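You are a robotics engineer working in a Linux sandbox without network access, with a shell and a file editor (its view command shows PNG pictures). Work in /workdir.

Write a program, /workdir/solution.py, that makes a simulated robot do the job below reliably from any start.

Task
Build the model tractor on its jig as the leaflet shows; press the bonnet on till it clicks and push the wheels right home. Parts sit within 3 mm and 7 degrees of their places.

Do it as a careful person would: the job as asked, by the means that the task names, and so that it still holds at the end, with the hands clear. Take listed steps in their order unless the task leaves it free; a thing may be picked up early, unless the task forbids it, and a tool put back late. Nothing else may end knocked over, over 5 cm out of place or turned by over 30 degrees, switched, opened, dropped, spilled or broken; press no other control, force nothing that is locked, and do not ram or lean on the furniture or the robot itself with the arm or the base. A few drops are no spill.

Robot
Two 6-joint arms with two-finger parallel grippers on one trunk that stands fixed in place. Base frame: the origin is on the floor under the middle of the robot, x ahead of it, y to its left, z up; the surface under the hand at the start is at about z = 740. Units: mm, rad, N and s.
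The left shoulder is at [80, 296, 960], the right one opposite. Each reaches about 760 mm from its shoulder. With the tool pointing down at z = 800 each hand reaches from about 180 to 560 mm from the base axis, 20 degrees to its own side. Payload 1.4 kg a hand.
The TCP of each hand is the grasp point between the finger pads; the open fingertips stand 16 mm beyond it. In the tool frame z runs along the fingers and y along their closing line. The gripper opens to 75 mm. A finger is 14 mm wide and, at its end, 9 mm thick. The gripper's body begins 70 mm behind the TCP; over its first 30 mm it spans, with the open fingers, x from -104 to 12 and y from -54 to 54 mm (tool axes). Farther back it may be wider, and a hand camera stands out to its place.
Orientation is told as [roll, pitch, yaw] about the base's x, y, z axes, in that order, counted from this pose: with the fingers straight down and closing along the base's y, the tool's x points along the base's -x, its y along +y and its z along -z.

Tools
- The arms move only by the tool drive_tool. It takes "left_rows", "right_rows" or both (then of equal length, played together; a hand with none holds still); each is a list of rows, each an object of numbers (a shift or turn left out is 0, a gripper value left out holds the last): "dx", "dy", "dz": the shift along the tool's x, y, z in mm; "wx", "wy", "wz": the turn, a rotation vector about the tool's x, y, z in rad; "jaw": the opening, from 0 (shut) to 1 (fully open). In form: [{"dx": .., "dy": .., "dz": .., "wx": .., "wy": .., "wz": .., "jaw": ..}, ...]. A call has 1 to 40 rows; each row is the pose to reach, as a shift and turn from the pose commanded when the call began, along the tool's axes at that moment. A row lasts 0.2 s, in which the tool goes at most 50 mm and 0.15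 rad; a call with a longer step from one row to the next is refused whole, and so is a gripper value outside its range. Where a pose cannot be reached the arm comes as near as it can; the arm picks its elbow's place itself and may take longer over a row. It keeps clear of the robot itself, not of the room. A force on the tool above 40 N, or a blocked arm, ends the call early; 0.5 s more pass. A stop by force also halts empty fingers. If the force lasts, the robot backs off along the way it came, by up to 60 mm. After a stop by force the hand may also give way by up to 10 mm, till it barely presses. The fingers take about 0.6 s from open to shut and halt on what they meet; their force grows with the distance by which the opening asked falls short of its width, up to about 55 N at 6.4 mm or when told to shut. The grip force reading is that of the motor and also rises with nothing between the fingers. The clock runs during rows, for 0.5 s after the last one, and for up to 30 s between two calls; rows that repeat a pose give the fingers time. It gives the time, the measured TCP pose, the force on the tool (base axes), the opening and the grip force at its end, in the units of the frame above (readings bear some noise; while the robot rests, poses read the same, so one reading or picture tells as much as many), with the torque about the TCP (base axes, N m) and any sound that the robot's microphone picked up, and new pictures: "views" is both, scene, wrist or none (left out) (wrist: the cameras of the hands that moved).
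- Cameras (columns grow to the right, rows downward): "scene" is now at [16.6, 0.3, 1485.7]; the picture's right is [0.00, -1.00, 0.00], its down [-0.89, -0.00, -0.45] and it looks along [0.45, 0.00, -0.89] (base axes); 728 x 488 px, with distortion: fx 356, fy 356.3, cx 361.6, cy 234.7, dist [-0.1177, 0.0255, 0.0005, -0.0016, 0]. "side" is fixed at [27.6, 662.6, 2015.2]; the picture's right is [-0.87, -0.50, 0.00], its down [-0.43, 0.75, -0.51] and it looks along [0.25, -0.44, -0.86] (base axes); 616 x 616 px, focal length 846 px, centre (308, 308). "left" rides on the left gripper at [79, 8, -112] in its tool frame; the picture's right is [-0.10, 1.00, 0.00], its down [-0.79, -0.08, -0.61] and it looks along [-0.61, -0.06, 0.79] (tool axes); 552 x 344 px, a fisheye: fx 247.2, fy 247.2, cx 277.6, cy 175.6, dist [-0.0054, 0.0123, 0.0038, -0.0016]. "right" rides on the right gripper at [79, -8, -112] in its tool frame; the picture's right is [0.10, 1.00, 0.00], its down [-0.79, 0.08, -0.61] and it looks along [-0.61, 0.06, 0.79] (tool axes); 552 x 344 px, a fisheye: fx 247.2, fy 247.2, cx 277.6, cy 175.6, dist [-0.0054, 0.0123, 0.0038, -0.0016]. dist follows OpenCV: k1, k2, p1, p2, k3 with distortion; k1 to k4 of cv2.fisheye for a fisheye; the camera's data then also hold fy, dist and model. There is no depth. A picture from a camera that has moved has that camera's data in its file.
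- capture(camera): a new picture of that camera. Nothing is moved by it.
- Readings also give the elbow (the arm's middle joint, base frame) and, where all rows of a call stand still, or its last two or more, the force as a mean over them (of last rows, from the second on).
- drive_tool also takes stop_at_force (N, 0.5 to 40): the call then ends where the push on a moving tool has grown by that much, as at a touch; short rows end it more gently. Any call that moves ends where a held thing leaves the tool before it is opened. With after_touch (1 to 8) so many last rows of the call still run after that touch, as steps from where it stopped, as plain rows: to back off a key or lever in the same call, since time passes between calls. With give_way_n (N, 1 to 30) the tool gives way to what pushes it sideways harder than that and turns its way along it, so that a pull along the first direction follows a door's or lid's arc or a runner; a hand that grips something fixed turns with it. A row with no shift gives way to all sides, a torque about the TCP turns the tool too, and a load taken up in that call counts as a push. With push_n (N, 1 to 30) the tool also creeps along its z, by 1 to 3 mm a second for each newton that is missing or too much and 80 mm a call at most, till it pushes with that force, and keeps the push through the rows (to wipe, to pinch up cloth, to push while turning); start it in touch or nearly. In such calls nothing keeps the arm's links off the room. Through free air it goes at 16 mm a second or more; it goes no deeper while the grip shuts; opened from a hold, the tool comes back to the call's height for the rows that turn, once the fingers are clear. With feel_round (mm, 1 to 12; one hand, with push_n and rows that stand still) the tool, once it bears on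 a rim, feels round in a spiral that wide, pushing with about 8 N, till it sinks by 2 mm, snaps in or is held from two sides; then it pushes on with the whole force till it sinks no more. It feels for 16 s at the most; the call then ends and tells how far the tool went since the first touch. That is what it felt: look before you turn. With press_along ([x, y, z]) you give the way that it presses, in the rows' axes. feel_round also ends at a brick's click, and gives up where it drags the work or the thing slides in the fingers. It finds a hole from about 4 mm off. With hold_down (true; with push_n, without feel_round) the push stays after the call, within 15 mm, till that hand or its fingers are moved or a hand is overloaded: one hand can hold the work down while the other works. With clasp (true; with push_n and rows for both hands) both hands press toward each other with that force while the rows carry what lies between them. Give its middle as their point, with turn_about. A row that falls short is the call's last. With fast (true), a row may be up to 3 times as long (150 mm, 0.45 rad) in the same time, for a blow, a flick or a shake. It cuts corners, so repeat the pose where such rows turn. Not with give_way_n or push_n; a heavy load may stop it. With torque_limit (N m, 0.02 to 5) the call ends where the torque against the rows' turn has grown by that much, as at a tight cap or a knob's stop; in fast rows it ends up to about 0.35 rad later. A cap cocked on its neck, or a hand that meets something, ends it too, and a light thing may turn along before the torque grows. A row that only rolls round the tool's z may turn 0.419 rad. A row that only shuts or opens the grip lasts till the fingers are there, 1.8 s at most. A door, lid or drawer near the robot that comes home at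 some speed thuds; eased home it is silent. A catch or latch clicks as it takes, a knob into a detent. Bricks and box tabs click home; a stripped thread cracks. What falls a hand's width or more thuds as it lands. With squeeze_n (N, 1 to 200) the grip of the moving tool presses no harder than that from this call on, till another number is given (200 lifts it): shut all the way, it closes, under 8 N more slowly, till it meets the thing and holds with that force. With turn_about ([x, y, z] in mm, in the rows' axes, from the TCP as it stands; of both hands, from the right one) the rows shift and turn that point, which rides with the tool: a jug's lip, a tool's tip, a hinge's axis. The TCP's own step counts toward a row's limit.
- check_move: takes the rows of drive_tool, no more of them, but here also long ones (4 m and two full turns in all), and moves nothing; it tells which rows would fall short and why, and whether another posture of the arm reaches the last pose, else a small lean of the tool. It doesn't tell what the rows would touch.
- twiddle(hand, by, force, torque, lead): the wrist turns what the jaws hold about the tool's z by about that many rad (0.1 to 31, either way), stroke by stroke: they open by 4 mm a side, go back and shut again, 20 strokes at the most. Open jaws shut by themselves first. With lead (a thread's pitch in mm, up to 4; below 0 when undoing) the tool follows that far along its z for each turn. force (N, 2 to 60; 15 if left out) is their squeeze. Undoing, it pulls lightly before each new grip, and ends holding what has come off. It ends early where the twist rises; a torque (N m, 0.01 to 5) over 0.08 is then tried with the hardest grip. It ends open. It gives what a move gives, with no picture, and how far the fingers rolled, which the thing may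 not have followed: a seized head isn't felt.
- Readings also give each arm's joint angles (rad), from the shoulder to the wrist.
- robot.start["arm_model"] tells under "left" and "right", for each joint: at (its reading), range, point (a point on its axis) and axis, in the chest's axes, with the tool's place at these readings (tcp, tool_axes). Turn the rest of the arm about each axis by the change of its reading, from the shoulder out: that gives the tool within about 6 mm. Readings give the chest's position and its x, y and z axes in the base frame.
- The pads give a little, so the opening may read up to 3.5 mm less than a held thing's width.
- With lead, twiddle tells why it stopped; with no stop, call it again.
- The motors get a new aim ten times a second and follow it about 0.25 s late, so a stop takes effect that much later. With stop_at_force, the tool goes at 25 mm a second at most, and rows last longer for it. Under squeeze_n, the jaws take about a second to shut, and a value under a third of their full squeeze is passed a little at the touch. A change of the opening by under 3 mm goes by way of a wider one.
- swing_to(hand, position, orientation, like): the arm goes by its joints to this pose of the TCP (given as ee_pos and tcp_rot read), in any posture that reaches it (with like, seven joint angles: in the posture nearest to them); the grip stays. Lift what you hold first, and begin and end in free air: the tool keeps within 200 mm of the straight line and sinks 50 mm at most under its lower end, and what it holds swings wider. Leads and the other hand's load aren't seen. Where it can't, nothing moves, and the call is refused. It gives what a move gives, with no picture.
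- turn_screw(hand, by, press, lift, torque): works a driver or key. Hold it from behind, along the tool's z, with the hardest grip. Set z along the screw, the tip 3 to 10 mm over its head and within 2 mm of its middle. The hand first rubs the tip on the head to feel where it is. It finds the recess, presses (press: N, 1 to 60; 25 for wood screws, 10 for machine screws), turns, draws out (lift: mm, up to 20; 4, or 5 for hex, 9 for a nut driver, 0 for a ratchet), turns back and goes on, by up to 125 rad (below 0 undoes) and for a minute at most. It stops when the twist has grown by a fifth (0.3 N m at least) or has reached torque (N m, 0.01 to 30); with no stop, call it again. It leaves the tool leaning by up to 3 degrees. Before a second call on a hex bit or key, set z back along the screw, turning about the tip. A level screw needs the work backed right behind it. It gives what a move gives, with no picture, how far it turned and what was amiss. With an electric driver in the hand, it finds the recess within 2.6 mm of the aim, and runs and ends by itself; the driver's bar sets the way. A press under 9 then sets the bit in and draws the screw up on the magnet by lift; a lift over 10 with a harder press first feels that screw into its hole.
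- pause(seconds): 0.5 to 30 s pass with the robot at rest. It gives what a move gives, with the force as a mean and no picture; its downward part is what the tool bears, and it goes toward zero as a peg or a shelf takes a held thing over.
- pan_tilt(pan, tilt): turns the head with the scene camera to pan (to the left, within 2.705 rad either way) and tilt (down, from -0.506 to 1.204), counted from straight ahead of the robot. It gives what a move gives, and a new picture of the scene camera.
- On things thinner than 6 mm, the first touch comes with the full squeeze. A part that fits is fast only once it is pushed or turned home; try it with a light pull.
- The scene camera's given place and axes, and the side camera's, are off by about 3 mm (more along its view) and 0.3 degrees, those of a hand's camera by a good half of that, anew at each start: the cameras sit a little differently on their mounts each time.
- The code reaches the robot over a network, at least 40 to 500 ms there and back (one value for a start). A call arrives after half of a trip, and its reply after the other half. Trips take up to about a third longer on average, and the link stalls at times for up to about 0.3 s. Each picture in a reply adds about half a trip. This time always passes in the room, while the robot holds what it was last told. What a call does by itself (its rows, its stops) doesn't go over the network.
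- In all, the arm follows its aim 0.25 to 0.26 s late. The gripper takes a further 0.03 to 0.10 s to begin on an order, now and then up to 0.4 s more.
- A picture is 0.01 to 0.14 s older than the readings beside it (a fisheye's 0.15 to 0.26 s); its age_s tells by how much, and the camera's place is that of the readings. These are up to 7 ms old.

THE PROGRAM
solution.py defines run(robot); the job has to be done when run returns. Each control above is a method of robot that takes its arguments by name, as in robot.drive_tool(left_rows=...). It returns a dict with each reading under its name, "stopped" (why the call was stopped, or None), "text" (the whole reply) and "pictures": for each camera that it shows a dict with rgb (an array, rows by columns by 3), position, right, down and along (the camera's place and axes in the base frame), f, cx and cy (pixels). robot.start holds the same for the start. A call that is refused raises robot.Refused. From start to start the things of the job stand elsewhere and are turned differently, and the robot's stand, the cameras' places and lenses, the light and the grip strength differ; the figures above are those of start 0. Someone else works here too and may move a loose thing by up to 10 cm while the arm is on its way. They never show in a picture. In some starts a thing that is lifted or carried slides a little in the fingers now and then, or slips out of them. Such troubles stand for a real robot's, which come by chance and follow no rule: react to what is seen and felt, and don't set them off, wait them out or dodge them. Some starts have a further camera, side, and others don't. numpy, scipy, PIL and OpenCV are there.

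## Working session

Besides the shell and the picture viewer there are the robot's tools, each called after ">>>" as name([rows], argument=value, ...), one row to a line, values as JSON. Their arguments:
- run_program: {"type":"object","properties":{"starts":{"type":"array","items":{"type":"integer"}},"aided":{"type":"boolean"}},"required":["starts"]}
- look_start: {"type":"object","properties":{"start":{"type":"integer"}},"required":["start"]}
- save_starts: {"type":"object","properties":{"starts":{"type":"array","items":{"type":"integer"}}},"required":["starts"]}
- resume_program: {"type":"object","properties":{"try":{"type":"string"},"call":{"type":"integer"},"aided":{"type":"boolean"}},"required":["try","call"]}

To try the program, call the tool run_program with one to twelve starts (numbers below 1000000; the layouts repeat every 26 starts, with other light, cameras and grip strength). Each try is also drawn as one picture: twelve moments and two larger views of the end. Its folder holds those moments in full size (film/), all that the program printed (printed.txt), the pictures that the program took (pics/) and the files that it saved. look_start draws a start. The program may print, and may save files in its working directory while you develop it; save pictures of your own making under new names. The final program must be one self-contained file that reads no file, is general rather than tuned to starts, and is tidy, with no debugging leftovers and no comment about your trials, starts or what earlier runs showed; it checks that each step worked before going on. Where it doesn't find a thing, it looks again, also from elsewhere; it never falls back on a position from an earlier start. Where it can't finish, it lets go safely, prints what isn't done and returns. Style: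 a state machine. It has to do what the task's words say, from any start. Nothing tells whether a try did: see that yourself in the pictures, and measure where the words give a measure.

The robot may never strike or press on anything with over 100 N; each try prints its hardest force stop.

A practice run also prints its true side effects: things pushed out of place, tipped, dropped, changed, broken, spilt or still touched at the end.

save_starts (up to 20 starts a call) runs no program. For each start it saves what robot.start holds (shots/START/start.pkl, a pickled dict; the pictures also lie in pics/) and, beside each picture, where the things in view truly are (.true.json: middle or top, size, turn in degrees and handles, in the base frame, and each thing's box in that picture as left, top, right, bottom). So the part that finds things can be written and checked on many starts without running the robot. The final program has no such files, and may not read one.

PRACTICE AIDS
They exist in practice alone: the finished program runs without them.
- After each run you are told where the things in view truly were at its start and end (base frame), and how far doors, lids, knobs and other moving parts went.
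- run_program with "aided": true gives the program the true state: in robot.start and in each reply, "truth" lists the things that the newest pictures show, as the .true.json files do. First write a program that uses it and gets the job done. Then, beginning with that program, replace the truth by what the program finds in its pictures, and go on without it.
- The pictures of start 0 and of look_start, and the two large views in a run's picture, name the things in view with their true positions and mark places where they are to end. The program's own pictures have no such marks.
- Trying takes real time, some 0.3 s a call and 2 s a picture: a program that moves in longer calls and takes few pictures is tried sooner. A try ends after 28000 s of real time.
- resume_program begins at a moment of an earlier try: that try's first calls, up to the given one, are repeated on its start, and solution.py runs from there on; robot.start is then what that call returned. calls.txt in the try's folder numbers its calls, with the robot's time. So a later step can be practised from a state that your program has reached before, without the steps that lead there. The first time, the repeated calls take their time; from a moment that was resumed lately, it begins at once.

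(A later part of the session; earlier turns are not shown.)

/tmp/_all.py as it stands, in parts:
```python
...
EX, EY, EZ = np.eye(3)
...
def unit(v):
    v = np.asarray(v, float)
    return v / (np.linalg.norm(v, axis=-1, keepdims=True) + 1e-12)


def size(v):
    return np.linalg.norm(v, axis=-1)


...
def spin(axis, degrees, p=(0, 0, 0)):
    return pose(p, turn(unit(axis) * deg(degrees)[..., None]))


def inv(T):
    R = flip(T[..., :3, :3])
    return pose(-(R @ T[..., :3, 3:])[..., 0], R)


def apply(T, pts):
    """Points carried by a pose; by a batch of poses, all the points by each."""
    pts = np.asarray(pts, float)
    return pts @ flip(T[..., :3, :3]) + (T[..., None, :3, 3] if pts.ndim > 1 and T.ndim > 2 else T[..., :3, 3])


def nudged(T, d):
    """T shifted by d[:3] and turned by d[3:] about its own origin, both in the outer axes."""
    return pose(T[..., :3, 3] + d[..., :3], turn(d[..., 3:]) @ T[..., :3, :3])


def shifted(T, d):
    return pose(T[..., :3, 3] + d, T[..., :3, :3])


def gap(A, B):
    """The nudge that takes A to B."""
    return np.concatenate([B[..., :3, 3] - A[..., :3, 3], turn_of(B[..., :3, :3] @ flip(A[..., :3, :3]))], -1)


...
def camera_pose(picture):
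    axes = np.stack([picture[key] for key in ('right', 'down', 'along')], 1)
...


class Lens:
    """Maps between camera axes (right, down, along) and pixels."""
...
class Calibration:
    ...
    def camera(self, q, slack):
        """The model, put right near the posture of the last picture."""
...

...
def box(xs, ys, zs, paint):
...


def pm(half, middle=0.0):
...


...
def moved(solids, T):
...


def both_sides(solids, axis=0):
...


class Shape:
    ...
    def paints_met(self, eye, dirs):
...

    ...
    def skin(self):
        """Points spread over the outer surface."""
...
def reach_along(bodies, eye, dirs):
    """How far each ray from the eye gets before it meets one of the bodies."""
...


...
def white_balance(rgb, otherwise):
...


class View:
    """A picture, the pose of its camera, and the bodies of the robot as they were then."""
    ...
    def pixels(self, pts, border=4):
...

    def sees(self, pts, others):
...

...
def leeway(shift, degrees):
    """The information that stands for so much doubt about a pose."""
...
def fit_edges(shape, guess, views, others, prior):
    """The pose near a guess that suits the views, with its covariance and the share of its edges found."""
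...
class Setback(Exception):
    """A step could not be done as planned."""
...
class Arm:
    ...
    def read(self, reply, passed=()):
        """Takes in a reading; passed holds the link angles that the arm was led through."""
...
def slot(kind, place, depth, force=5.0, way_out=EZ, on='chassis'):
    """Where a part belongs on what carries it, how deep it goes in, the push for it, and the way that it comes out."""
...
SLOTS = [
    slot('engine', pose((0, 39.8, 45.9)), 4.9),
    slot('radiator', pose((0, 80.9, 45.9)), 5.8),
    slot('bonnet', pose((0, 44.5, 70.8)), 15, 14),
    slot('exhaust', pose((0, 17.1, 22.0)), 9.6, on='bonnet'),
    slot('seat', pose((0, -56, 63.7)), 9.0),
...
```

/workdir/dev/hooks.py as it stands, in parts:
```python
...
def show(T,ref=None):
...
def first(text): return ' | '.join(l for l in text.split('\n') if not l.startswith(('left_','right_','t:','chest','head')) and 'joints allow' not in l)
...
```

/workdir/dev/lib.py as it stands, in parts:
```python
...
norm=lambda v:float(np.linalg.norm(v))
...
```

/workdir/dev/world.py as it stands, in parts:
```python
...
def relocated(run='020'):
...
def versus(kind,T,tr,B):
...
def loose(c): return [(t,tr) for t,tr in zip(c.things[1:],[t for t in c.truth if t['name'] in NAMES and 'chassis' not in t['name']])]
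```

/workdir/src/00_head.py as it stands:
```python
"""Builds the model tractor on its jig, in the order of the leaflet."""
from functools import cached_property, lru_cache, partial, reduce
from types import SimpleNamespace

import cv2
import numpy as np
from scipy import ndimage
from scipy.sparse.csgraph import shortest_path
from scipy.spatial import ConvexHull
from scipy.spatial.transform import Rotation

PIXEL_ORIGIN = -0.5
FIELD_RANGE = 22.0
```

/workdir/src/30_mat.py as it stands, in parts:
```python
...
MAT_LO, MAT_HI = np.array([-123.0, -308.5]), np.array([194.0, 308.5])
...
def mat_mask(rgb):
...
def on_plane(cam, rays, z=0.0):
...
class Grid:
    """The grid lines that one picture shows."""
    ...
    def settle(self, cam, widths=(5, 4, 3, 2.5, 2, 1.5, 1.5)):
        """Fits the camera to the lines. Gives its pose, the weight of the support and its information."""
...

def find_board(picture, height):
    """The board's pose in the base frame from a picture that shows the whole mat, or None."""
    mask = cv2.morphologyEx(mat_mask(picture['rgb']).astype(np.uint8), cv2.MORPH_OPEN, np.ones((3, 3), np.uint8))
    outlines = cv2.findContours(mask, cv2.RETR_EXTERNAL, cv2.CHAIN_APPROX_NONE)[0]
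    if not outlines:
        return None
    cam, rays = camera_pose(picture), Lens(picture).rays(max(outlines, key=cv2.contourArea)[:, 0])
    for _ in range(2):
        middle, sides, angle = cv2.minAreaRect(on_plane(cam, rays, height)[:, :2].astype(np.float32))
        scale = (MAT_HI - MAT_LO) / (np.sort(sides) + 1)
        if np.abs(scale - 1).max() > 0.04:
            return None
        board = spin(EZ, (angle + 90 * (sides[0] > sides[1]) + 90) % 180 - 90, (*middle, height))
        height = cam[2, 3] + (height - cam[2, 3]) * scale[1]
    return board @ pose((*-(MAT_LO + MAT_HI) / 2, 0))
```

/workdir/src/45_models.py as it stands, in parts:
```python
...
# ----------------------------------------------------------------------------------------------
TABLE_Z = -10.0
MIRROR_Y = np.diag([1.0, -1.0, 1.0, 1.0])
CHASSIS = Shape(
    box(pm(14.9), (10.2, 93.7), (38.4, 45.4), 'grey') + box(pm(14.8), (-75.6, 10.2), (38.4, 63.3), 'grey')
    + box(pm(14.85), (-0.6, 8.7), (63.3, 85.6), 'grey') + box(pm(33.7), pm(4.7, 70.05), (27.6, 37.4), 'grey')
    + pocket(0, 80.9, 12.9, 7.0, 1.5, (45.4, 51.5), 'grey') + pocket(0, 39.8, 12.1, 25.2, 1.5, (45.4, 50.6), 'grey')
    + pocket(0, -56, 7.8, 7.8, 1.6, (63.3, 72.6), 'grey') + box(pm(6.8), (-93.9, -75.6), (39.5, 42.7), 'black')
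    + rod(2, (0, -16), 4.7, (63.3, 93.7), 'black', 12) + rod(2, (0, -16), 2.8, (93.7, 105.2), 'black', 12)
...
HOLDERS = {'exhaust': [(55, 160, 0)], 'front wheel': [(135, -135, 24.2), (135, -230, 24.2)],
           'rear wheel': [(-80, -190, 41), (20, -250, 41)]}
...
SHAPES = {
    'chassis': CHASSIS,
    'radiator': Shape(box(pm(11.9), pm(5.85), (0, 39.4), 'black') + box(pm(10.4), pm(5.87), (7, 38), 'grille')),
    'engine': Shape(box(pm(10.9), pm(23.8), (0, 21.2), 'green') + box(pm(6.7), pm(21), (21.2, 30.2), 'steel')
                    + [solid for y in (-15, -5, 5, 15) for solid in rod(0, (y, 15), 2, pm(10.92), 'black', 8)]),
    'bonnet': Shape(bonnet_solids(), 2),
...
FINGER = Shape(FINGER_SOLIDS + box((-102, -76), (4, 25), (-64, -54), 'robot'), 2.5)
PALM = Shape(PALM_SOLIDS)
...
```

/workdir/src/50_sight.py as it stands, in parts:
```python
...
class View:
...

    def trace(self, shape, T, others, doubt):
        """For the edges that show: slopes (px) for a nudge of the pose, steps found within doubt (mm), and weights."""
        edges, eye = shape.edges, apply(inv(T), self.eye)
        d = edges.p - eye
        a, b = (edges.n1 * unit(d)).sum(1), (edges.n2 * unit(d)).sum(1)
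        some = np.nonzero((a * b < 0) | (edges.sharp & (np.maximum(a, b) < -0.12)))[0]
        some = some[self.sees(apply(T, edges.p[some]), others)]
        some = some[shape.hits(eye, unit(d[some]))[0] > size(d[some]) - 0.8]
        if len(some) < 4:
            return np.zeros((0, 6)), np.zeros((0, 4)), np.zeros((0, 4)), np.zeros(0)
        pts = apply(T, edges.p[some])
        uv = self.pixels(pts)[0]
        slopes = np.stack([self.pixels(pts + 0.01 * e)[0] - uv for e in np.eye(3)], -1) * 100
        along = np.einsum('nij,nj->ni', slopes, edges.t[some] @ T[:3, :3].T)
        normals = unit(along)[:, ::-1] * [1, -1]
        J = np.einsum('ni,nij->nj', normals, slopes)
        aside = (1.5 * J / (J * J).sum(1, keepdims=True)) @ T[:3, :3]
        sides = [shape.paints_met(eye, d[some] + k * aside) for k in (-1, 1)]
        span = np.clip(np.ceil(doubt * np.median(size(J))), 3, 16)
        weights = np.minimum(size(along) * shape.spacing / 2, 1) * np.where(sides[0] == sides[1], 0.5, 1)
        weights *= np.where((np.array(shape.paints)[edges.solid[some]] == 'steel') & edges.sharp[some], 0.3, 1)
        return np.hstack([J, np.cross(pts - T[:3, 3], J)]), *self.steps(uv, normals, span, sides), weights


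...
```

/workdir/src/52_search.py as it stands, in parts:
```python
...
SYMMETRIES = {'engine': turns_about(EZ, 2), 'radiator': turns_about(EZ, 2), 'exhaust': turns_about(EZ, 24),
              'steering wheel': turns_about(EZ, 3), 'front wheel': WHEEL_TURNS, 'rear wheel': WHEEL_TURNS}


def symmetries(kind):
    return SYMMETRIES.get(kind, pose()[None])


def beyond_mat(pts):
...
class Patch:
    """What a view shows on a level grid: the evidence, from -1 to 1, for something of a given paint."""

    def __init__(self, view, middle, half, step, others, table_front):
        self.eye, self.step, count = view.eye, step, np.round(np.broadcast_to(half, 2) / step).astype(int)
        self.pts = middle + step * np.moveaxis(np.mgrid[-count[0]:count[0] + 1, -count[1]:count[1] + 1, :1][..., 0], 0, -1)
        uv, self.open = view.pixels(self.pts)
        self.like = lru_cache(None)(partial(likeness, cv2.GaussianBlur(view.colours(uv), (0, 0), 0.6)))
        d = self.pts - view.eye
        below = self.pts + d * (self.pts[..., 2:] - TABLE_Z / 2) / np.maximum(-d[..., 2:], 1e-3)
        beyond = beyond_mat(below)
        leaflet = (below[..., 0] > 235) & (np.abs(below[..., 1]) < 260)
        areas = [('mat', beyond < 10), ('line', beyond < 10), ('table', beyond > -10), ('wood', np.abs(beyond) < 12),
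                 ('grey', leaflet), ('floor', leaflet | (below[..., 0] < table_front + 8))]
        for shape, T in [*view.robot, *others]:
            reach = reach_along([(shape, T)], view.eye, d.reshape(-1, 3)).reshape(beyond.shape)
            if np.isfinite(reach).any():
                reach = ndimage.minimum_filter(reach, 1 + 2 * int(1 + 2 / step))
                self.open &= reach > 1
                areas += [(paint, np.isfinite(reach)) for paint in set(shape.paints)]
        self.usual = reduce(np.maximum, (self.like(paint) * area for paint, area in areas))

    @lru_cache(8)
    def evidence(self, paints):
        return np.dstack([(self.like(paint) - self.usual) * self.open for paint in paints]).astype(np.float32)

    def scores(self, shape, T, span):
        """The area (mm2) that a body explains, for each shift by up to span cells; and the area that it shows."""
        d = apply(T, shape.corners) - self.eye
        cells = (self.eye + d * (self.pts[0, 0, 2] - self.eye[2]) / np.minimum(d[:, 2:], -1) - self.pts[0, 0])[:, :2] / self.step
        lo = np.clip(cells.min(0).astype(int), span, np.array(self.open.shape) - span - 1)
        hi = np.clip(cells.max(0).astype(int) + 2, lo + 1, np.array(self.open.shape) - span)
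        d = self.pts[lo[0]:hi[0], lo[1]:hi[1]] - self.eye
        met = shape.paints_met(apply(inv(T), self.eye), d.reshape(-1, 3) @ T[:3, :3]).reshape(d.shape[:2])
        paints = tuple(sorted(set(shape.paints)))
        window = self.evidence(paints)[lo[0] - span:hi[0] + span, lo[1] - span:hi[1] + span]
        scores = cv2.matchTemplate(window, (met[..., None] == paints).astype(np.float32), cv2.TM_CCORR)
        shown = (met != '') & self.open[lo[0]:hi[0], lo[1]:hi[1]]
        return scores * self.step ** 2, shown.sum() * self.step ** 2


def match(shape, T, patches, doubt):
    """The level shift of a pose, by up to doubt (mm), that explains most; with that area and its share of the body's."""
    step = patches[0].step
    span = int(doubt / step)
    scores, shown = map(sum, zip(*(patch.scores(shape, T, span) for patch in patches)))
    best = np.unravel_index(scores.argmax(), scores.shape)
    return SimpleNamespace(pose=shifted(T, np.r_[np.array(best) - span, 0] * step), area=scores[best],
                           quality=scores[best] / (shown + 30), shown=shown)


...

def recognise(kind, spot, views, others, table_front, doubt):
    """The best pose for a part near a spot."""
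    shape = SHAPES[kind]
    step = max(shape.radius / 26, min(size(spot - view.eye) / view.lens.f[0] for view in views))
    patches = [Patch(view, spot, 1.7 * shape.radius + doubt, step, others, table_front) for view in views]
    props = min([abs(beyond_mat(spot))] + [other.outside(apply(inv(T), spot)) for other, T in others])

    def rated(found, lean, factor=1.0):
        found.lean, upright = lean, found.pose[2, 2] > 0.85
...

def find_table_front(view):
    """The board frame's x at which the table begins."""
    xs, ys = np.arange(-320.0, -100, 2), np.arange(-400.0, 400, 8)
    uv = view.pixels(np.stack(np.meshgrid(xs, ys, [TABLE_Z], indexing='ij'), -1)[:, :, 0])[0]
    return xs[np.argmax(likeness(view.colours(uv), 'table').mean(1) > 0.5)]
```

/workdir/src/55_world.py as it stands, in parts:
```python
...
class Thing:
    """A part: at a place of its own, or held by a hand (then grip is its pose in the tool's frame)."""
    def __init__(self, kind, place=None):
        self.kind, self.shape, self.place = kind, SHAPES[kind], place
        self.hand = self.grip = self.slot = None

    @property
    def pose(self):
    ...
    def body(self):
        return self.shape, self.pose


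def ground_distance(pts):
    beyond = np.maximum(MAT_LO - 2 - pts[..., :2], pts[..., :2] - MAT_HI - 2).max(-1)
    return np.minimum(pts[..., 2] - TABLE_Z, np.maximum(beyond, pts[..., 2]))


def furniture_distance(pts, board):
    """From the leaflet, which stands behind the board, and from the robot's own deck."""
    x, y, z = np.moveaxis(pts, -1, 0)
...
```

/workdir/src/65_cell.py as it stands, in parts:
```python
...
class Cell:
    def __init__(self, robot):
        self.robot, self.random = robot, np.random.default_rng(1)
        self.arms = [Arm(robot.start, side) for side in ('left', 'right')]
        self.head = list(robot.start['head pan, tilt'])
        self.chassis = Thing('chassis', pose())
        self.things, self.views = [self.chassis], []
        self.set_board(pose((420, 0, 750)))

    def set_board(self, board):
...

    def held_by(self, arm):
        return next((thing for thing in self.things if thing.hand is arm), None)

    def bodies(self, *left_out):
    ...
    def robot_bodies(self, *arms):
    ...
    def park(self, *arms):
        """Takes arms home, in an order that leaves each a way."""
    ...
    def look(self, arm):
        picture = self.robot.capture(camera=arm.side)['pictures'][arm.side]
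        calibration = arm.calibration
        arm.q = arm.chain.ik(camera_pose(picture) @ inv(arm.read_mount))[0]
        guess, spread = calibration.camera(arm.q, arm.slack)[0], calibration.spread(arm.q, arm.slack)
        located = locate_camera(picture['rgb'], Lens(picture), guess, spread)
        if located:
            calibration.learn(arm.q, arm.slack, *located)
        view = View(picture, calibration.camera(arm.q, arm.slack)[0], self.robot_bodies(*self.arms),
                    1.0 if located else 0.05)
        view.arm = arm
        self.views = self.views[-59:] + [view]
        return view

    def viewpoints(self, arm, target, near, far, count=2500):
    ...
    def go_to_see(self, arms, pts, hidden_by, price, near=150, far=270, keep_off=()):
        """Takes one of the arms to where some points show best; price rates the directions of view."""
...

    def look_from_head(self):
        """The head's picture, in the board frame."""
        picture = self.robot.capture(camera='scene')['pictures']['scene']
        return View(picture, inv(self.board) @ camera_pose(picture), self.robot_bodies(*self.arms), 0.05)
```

View /workdir/v/a.png

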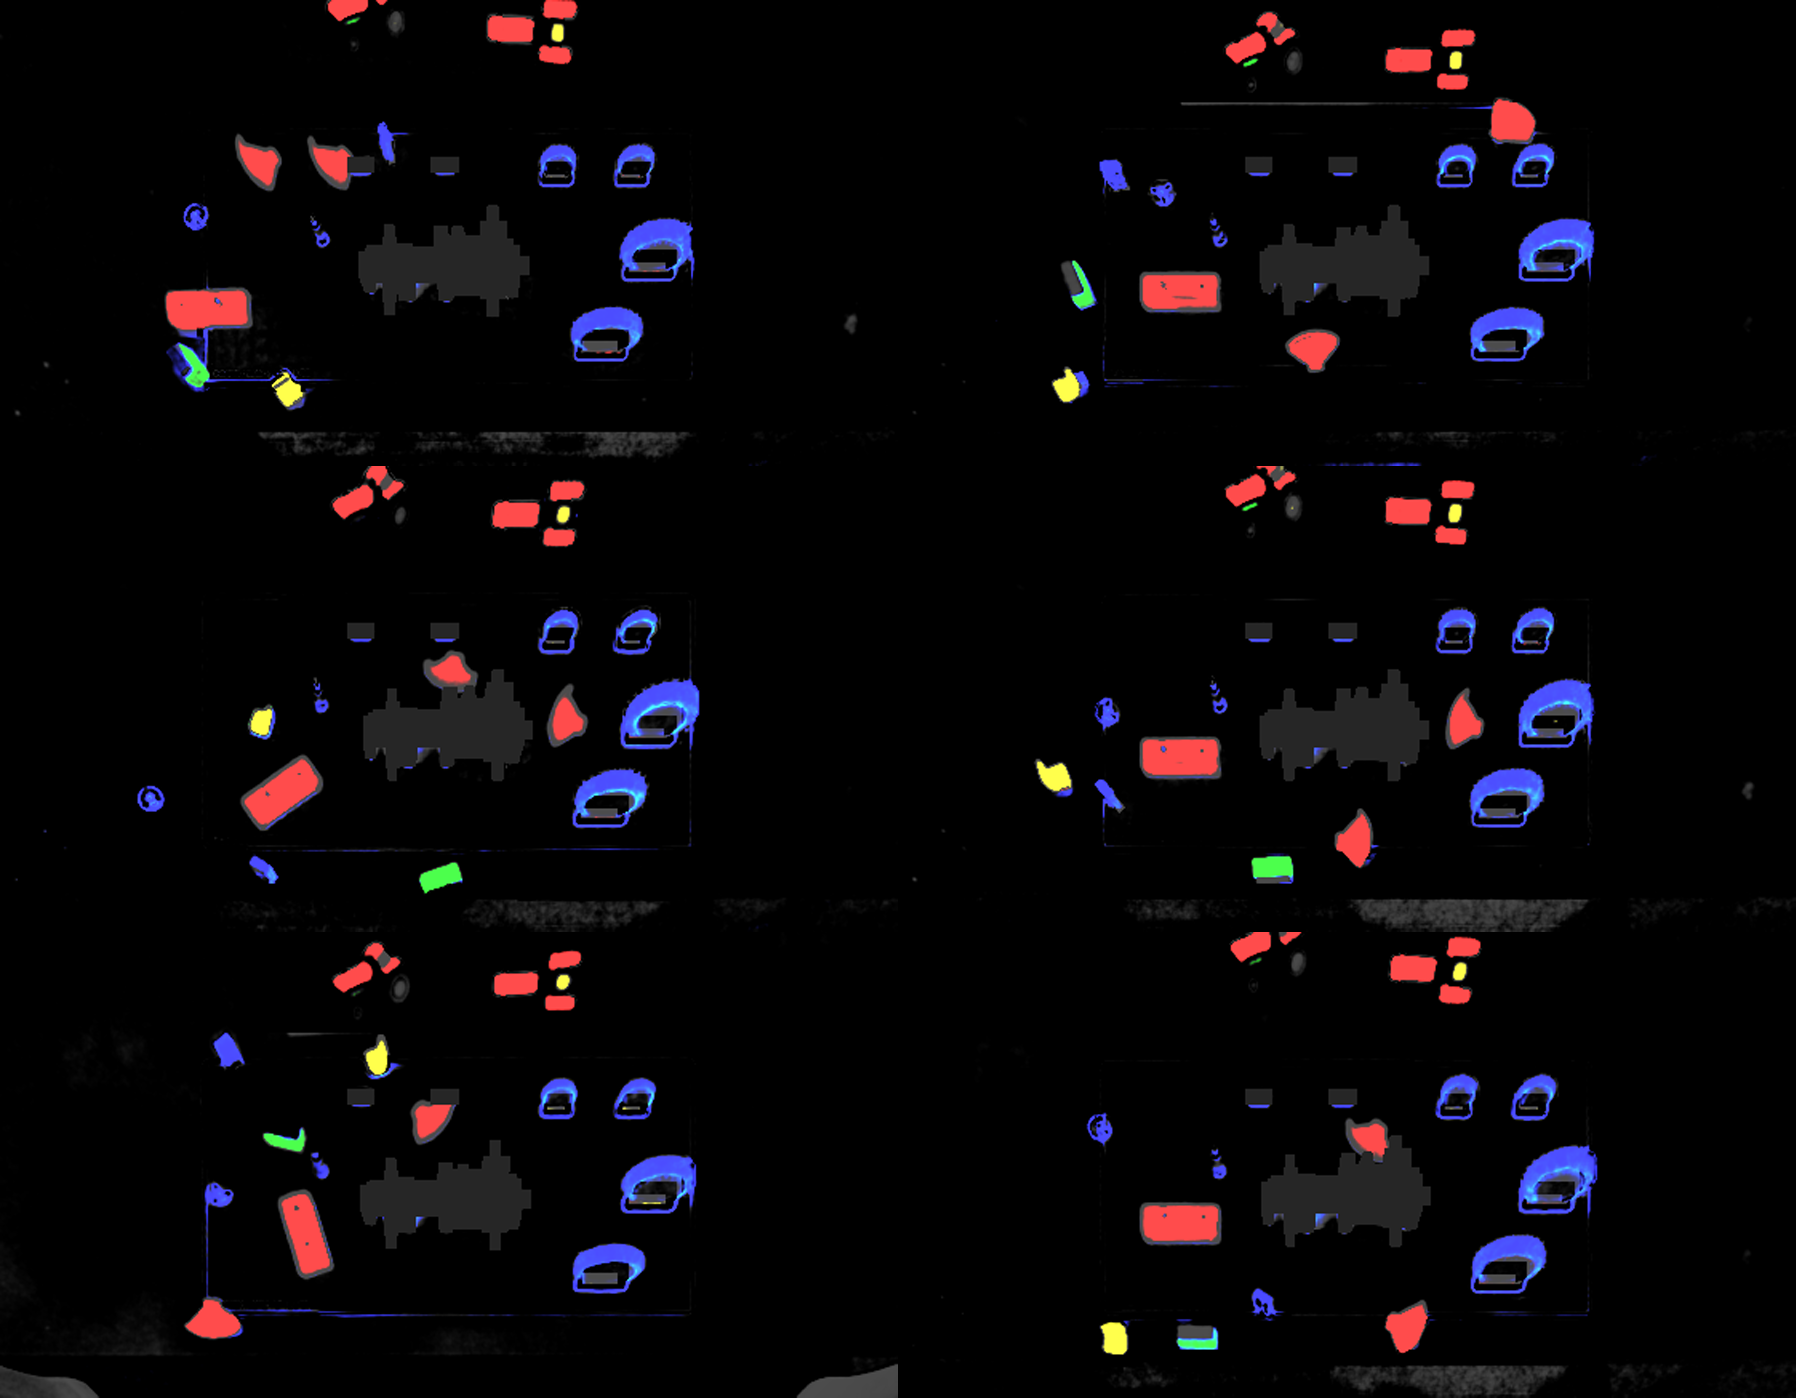

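```bash
cd /workdir
python3 - <<'EOF'
s=open('/workdir/src/52_search.py').read()
s=s[:s.index("\n\ndef find_table_front")]
s=s.replace(", others, table_front, doubt)",", others, doubt)").replace("step, others, table_front)","step, others)").replace("table_front + 8","TABLE_FRONT + 8")
s=s.replace('''        areas = [('mat\'''','''        self.areas = [('mat\'''') if False else s
s=s.replace('''        for shape, T in [*view.robot, *others]:
            reach = reach_along([(shape, T)], view.eye, d.reshape(-1, 3)).reshape(beyond.shape)
            if np.isfinite(reach).any():
                reach = ndimage.minimum_filter(reach, 1 + 2 * int(1 + 2 / step))
                self.open &= reach > 1
                areas += [(paint, np.isfinite(reach)) for paint in set(shape.paints)]
        self.usual = reduce(np.maximum, (self.like(paint) * area for paint, area in areas))

    @lru_cache(8)
    def evidence(self, paints):
        return np.dstack([(self.like(paint) - self.usual) * self.open for paint in paints]).astype(np.float32)
''','''        self.usual, self.maps = reduce(np.maximum, (self.like(paint) * area for paint, area in areas)), {}
        for body in [*view.robot, *others]:
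            self.allow_for(*body)

    def window(self, shape, T, border):
        """The ranges of cells that a body may cover, kept off the border."""
        d = apply(T, shape.corners) - self.eye
        cells = (self.eye + d * (self.pts[0, 0, 2] - self.eye[2]) / np.minimum(d[:, 2:], -1) - self.pts[0, 0])[:, :2] / self.step
        lo = np.clip(cells.min(0).astype(int) - 3 * (border == 0), border, np.array(self.open.shape) - border - 1)
        hi = np.clip(cells.max(0).astype(int) + 2 + 3 * (border == 0), lo + 1, np.array(self.open.shape) - border)
        return slice(lo[0], hi[0]), slice(lo[1], hi[1])

    def allow_for(self, shape, T):
        """A known body hides the grid where it is nearer, and its paints are no evidence where it is farther."""
        window = self.window(shape, T, 0)
        d = self.pts[window] - self.eye
        reach = reach_along([(shape, T)], self.eye, d.reshape(-1, 3)).reshape(d.shape[:2])
        if np.isfinite(reach).any():
            reach = ndimage.minimum_filter(reach, 1 + 2 * int(1 + 2 / self.step))
            self.open[window] &= reach > 1
            for paint in set(shape.paints):
                self.usual[window] = np.maximum(self.usual[window], self.like(paint)[window] * np.isfinite(reach))
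            self.maps = {}

    def evidence(self, paints):
        if paints not in self.maps:
            self.maps[paints] = np.dstack([(self.like(paint) - self.usual) * self.open for paint in paints]).astype(np.float32)
        return self.maps[paints]

    def spots(self, kind):
        """Where the paint of a part gathers, most first."""
        evidence = ndimage.grey_opening(np.maximum(self.evidence((MAIN_PAINTS[kind],))[..., 0], 0), 2)
        evidence *= (self.pts[..., 0] < 245) | (np.abs(self.pts[..., 1]) > 260)
        width = 0.4 * SHAPES[kind].radius / self.step
        heaps = ndimage.gaussian_filter(evidence, width)
        tops = (heaps == ndimage.maximum_filter(heaps, int(3 * width))) & (heaps > 0.08)
        return self.pts[tops][np.argsort(-heaps[tops])]
''')
a=s.index("        d = apply(T, shape.corners) - self.eye",s.index("def scores")); b=s.index("def match")
s=s[:a]+'''        window, paints = self.window(shape, T, span), tuple(sorted(set(shape.paints)))
        d = self.pts[window] - self.eye
        met = shape.paints_met(apply(inv(T), self.eye), d.reshape(-1, 3) @ T[:3, :3]).reshape(d.shape[:2])
        evidence = self.evidence(paints)[tuple(slice(side.start - span, side.stop + span) for side in window)]
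        scores = cv2.matchTemplate(evidence, (met[..., None] == paints).astype(np.float32), cv2.TM_CCORR)
        return scores * self.step ** 2, ((met != '') & self.open[window]).sum() * self.step ** 2


'''+s[b:]
s=s.replace('''def symmetries(kind):''','''MAIN_PAINTS = {'rear wheel': 'black', 'bonnet': 'red', 'front wheel': 'black', 'mudguard': 'red', 'engine': 'green',
               'seat': 'yellow', 'radiator': 'black', 'steering wheel': 'black', 'exhaust': 'black'}


def symmetries(kind):''').replace("WHEEL_TURNS}\n\n\nMAIN","WHEEL_TURNS}\nMAIN")
open('/workdir/src/52_search.py','w').write(s)
s=open('/workdir/src/45_models.py').read().replace("TABLE_Z = -10.0","TABLE_Z, TABLE_FRONT = -10.0, -174.0"); open('/workdir/src/45_models.py','w').write(s)
s=open('/workdir/dev/t23.py').read().replace("-170,",""); open('/workdir/dev/t23.py','w').write(s)

s=open('/workdir/src/30_mat.py').read()
a=s.index("def find_board")
s=s[:a]+'''def locate_head(picture, guess):
    """The head camera's pose from the grid, given a close guess; None if unsure."""
    grid = Grid(picture['rgb'], Lens(picture))
    if len(grid.rays) < 300:
        return None
    cam, support, _ = max((grid.settle(shifted(guess, EZ * dz), (3, 2.5, 2, 2, 1.5, 1.5, 1.2, 1.2)) for dz in (-7, 0, 7)),
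                          key=lambda fit: fit[1])
    return cam if support > 0.5 * len(grid.rays) else None


def find_board(picture, height):
    """The board's pose in the base frame from a head picture that shows the whole mat, or None."""
    mask = cv2.morphologyEx(mat_mask(picture['rgb']).astype(np.uint8), cv2.MORPH_OPEN, np.ones((3, 3), np.uint8))
    outlines = cv2.findContours(mask, cv2.RETR_EXTERNAL, cv2.CHAIN_APPROX_NONE)[0]
    if not outlines:
        return None
    cam, rays = camera_pose(picture), Lens(picture).rays(max(outlines, key=cv2.contourArea)[:, 0])
    for _ in range(2):
        middle, sides, angle = cv2.minAreaRect(on_plane(cam, rays, height)[:, :2].astype(np.float32))
        scale = (MAT_HI - MAT_LO) / (np.sort(sides) + 1)
        if np.abs(scale - 1).max() > 0.04:
            return None
        board = spin(EZ, (angle + 90 * (sides[0] > sides[1]) + 90) % 180 - 90, (*middle, height))
        height = cam[2, 3] + (height - cam[2, 3]) * scale[1]
    board = board @ pose((*-(MAT_LO + MAT_HI) / 2, 0))
    located = locate_head(picture, inv(board) @ cam)
    return board if located is None else nudged(board, gap(board, cam @ inv(located)) * (1, 1, 1, 0, 0, 1))
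'''
open('/workdir/src/30_mat.py','w').write(s)

s=open('/workdir/src/65_cell.py').read()
s=s.replace("        self.head = list(robot.start['head pan, tilt'])\n","        self.balances = {camera: np.ones(3) for camera in ('left', 'right', 'scene')}\n")
s=s.replace('''        view = View(picture, calibration.camera(arm.q, arm.slack)[0], self.robot_bodies(*self.arms),
                    1.0 if located else 0.05)
        view.arm = arm
        self.views = self.views[-59:] + [view]
        return view
''','''        view = self.view(arm.side, picture, calibration.camera(arm.q, arm.slack)[0], 1.0 if located else 0.3)
        self.views = self.views[-39:] + [view]
        return view

    def view(self, camera, picture, cam, trust):
        self.balances[camera] = white_balance(picture['rgb'], self.balances[camera])
        return View(picture, cam, self.robot_bodies(*self.arms), self.balances[camera], trust)
''')
a=s.index("    def look_from_head")
s=s[:a]+'''    def look_from_head(self):
        picture = self.robot.capture(camera='scene')['pictures']['scene']
        guess = inv(self.board) @ camera_pose(picture)
        located = locate_head(picture, guess)
        return self.view('scene', picture, guess if located is None else located, 0.3)
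'''
open('/workdir/src/65_cell.py','w').write(s)
s=open('/workdir/src/55_world.py').read()
s=s.replace("        self.hand = self.grip = self.slot = None\n","        self.hand = self.grip = self.slot = None\n        self.examined = False\n")
s=s.replace('''    beyond = np.maximum(MAT_LO - 2 - pts[..., :2], pts[..., :2] - MAT_HI - 2).max(-1)
    return np.minimum(pts[..., 2] - TABLE_Z, np.maximum(beyond, pts[..., 2]))''','''    return np.minimum(pts[..., 2] - TABLE_Z, np.maximum(beyond_mat(pts) - 2, pts[..., 2]))''')
open('/workdir/src/55_world.py','w').write(s)
EOF
cat > src/68_survey.py <<'EOF'
# ----------------------------------------------------------------------------------------------
# Finding the board and the parts
# ----------------------------------------------------------------------------------------------
MAT_HEIGHT = 750.0
HEAD_AIMS = [(0, 1.05), (0, 0.9), (0.3, 1.0), (-0.3, 1.0), (0, 1.2), (0.6, 0.9), (-0.6, 0.9)]
SEARCH_SPOTS = [(60, -60), (60, 60), (120, -230), (-20, -250), (-100, 0), (100, 260), (-60, 280), (0, 420), (0, -420)]
CHASSIS_LEEWAY = leeway((0.7, 0.7, 0.2), (0.15, 0.2, 0.4))


def cube(middle, half):
    return np.asarray(middle) + box(pm(half), pm(half), (0, half), '')[0][0]


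def slanted(d):
    """A price for directions of view: least for one that is steep, but clear of the glare from above."""
    return 6 * (d[:, 2] + 0.83) ** 2 + 8 * np.maximum(-d[:, 2] - 0.9, 0)


def differs(pts, before, after):
    """Whether the colours at some points have changed from one view to another."""
    colours = [view.colours(view.pixels(pts)[0][None])[0] for view in (before, after)]
    return (size(colours[0] - colours[1]) > 45).mean() > 0.15


class Survey:
    def __init__(self, cell):
        self.cell, self.overview, self.mistakes = cell, None, []

    def find_board(self):
        for pan, tilt in HEAD_AIMS:
            board = find_board(self.cell.robot.pan_tilt(pan=pan, tilt=tilt)['pictures']['scene'], MAT_HEIGHT)
            if board is not None:
                return self.cell.set_board(board)
        raise Setback('the board is not to be seen')

    def calibrate(self, arm):
        """Looks at the mat's corners and at the chassis, to learn where the camera and the fingers truly are."""
        cell = self.cell
        targets = [(-60, 230 * arm.sign, 0), (100, 230 * arm.sign, 0), (0, 70, 50), (0, -55, 60)]
        for attempt in range(9):
            if len(arm.calibration.samples) < len(targets):
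                cell.go_to_see([arm], cube(targets[len(arm.calibration.samples)], 20), [],
                               lambda d: 2 * (d[:, 2] + 1) + cell.random.random(len(d)), 200, 300)
                view = cell.look(arm)
                if attempt == 0:
                    self.find_fingers(arm, view)
        cell.park(arm)
        if len(arm.calibration.samples) < len(targets):
            raise Setback(f"the {arm.side} camera does not find the mat's grid")

    @staticmethod
    def find_fingers(arm, view):
        fingers = Shape(both_sides(moved(FINGER.solids, pose(EY * arm.opening / 2)), 1), 2)
        view = copy(view)
        view.cam, view.eye, view.robot, view.trust = arm.read_mount, arm.read_mount[:3, 3], [(PALM, pose())], 1.0
        fit = fit_edges(fingers, pose(), [view], [], leeway(1.7, 0.2))
        arm.mount = inv(fit.pose) @ arm.read_mount
        note('mount', show(fit.pose), '%.2f' % fit.share)

    def find_chassis(self):
        cell = self.cell
        fit = fit_edges(CHASSIS, pose(), cell.views, cell.bodies(cell.chassis), CHASSIS_LEEWAY)
        note('chassis', show(fit.pose), '%.2f' % fit.share)
        if fit.share < 0.35:
            raise Setback('the chassis is not on its jig')
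        cell.chassis.place = fit.pose

    def take_stock(self):
        """From the head: notices which loose parts have moved, and finds those whose places are not known."""
        cell = self.cell
        cell.park(*cell.arms)
        before, self.overview = self.overview, cell.look_from_head()
        for thing in cell.loose():
            if before and thing.place is not None and differs(apply(thing.place, thing.shape.skin), before, self.overview):
                note('changed', thing.kind)
                thing.forget()
        self.find_in_holders(self.overview)
        self.find_in(self.overview)

    def find_in_holders(self, view):
        cell = self.cell
        for thing in cell.missing():
            for place in HOLDERS.get(thing.kind, []):
                if not any(size(T[:3, 3] - place) < 15 for shape, T in cell.bodies() if shape is thing.shape):
                    patch = Patch(view, place + thing.shape.middle, 80, 1.5, cell.bodies())
                    found = match(thing.shape, pose(place), [patch], 3)
                    note('holder', thing.kind, '%.2f' % found.quality)
                    if found.quality > 0.2:
                        thing.place = pose(place)
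                        break

    def find_in(self, view):
        cell = self.cell
        if not cell.missing():
            return
        patch = Patch(view, np.array([60, 0, 8.0]), (280, 560), 2.0, cell.bodies())
        for thing in cell.missing():
            spots = [spot for spot in patch.spots(thing.kind)
                     if not any(kind == thing.kind and size(spot[:2] - at[:2]) < 20 for kind, at in self.mistakes)]
            rivals = sum(MAIN_PAINTS[other.kind] == MAIN_PAINTS[thing.kind] for other in cell.missing())
            found = max((recognise(thing.kind, spot, [view], cell.bodies(), 4 + 0.5 * thing.shape.radius)
                         for spot in spots[:rivals + 1]), key=lambda found: found.worth, default=None)
            if found and found.quality > 0.15:
                thing.place = found.pose
                patch.allow_for(*thing.body)

    def search(self, thing):
        """Looks round with the hands for a part that the head does not see."""
        cell = self.cell
        for x, y in SEARCH_SPOTS:
            with suppress(Setback):
                arm = cell.go_to_see(cell.arms, cube((x, y, 0), 45), cell.bodies(), lambda d: d[:, 0] + d[:, 2], 230, 330)
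                self.find_in(cell.look(arm))
                cell.park(arm)
            if thing.place is not None:
                return
        self.mistakes = []
        raise Setback(f'the {thing.kind} is not to be seen')

    def examine(self, thing):
        """Finds how a part lies, from two sides or more; and its neighbours too, where they show."""
        cell, views = self.cell, []
        spot, pts = thing.middle, apply(thing.place, thing.shape.skin[::len(thing.shape.skin) // 25])
        for _ in range(4):
            seen = np.array([unit(spot - view.eye) for view in views] + [EZ])
            arm = cell.go_to_see(cell.arms, pts, cell.bodies(thing),
                                 lambda d: slanted(d) + 12 * np.maximum(d @ seen.T - 0.75, 0).sum(1), 160, 260)
            views.append(cell.look(arm))
            if len(views) > 1 and self.identify(thing, views):
                break
        else:
            self.mistakes.append((thing.kind, spot))
            thing.forget()
        if not thing.examined:
            raise Setback(f'the {thing.kind} is not where it seemed to be')
        for other in cell.loose():
            if other.place is not None and not other.examined and size(other.middle - spot) < 130:
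                pts = apply(other.place, other.shape.skin)
                if all(view.sees(pts, cell.bodies(other)).mean() > 0.7 for view in views):
                    self.identify(other, views)

    def identify(self, thing, views):
        """Sets the pose of the part that the views show at a thing's place: itself, or one of its paint and size."""
        cell = self.cell
        rivals = {other.kind: other for other in cell.loose() if not other.examined and other.kind not in HOLDERS
                  and MAIN_PAINTS[other.kind] == MAIN_PAINTS[thing.kind]}
        found, which = max(((recognise(kind, thing.middle, views, cell.bodies(thing), 4 + 0.4 * thing.shape.radius), other)
                            for kind, other in {**rivals, thing.kind: thing}.items()), key=lambda pair: pair[0].worth)
        note('  identify', thing.kind, which.kind, 'q%.2f e%.2f' % (found.quality, found.share), show(found.pose))
        if found.quality < 0.3 or found.share < 0.42:
            return False
        thing.forget()
        which.place, which.examined = found.pose, True
        return True
EOF
python3 - <<'EOF'
s=open('/workdir/src/55_world.py').read()
s=s.replace('''        return self.shape, self.pose
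''','''        return self.shape, self.pose

    @property
    def middle(self):
        return apply(self.pose, self.shape.middle)

    def forget(self):
        self.place = self.hand = self.grip = self.slot = None
        self.examined = False
''')
open('/workdir/src/55_world.py','w').write(s)
s=open('/workdir/src/65_cell.py').read()
s=s.replace('''        self.things, self.views = [self.chassis], []
''','''        self.things = [self.chassis] + [Thing(kind) for kind in MAIN_PAINTS for slot in SLOTS if slot.kind == kind]
        self.views = []
''').replace('''    def held_by(self, arm):''','''    def loose(self):
        return [thing for thing in self.things[1:] if not thing.slot and not thing.hand]

    def missing(self):
        return [thing for thing in self.loose() if thing.place is None]

    def held_by(self, arm):''')
open('/workdir/src/65_cell.py','w').write(s)
s=open('/workdir/src/00_head.py').read().replace("from functools","from contextlib import suppress\nfrom copy import copy\nfrom functools"); open('/workdir/src/00_head.py','w').write(s)
EOF
cat > dev/t24.py <<'EOF'
exec(open('/workdir/dev/world.py').read())
S=relocated()
note=lambda *a:print(a[-1],end=' ')
for s in map(int,sys.argv[1:]):
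    c=S[s]; L=loose(c); c.things=[c.chassis]+[Thing(kind) for kind in MAIN_PAINTS for slot in SLOTS if slot.kind==kind]; sv=Survey(c); t0=time.time()
    sv.find_in_holders(c.head_view); sv.find_in(c.head_view); print('\n',s,'%.1fs'%(time.time()-t0),end=' ')
    for t in c.things[1:]:
        print(t.kind[:4],'NONE' if t.place is None else round(min(norm(versus(t.kind,t.place,tr,c.B)[0]) for u,tr in L if u.kind==t.kind)),end=' ')
    print()
EOF
export OMP_NUM_THREADS=1 OPENBLAS_NUM_THREADS=1; python3 dev/t24.py 52 55 57 58 62 > /tmp/o1 & python3 dev/t24.py 64 68 72 73 76 > /tmp/o2; wait; cat /tmp/o1 /tmp/o2
```

```text
0.59 0.63 0.40 0.40 0.23 
 52 14.3s rear 0 rear 0 bonn 2 fron 0 fron 0 mudg 1 mudg 2 engi 1 seat 2 radi 1 stee 1 exha 0 
0.59 0.61 0.36 0.37 0.39 
 55 11.1s rear 0 rear 0 bonn 4 fron 0 fron 0 mudg 17 mudg 2 engi 4 seat 1 radi 345 stee 350 exha 0 
0.59 0.69 0.48 0.48 0.24 
 57 11.2s rear 0 rear 0 bonn 1 fron 0 fron 0 mudg 4 mudg 1 engi 2 seat 1 radi 3 stee 0 exha 0 
0.54 0.62 0.40 0.37 0.12 
 58 11.7s rear 0 rear 0 bonn 1 fron 0 fron 0 mudg 2 mudg 1 engi 3 seat 0 radi 1 stee 1 exha 15 
0.57 0.68 0.28 0.34 0.24 
 62 6.8s rear 0 rear 0 bonn 8 fron 0 fron 0 mudg 1 mudg 1 engi 9 seat 1 radi 1 stee 2 exha 0 
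0.59 0.66 0.42 0.39 0.35 
 64 11.0s rear 0 rear 0 bonn 3 fron 0 fron 0 mudg 1 mudg 2 engi 3 seat 1 radi 1 stee 1 exha 0 
0.64 0.67 0.45 0.46 0.14 
 68 12.5s rear 0 rear 0 bonn 2 fron 0 fron 0 mudg 1 mudg 2 engi 1 seat 1 radi 1 stee 0 exha 14 
0.56 0.61 0.29 0.35 0.34 
 72 10.7s rear 0 rear 0 bonn 7 fron 0 fron 0 mudg 3 mudg 1 engi 1 seat 2 radi 1 stee 1 exha 0 
0.55 0.63 0.44 0.39 0.45 
 73 8.4s rear 0 rear 0 bonn 3 fron 0 fron 0 mudg 4 mudg 3 engi 3 seat 1 radi 3 stee 2 exha 0 
0.57 0.69 0.43 0.40 0.28 
 76 8.0s rear 0 rear 0 bonn 1 fron 0 fron 0 mudg 2 mudg 2 engi 1 seat 13 radi 1 stee 1 exha 0 
```

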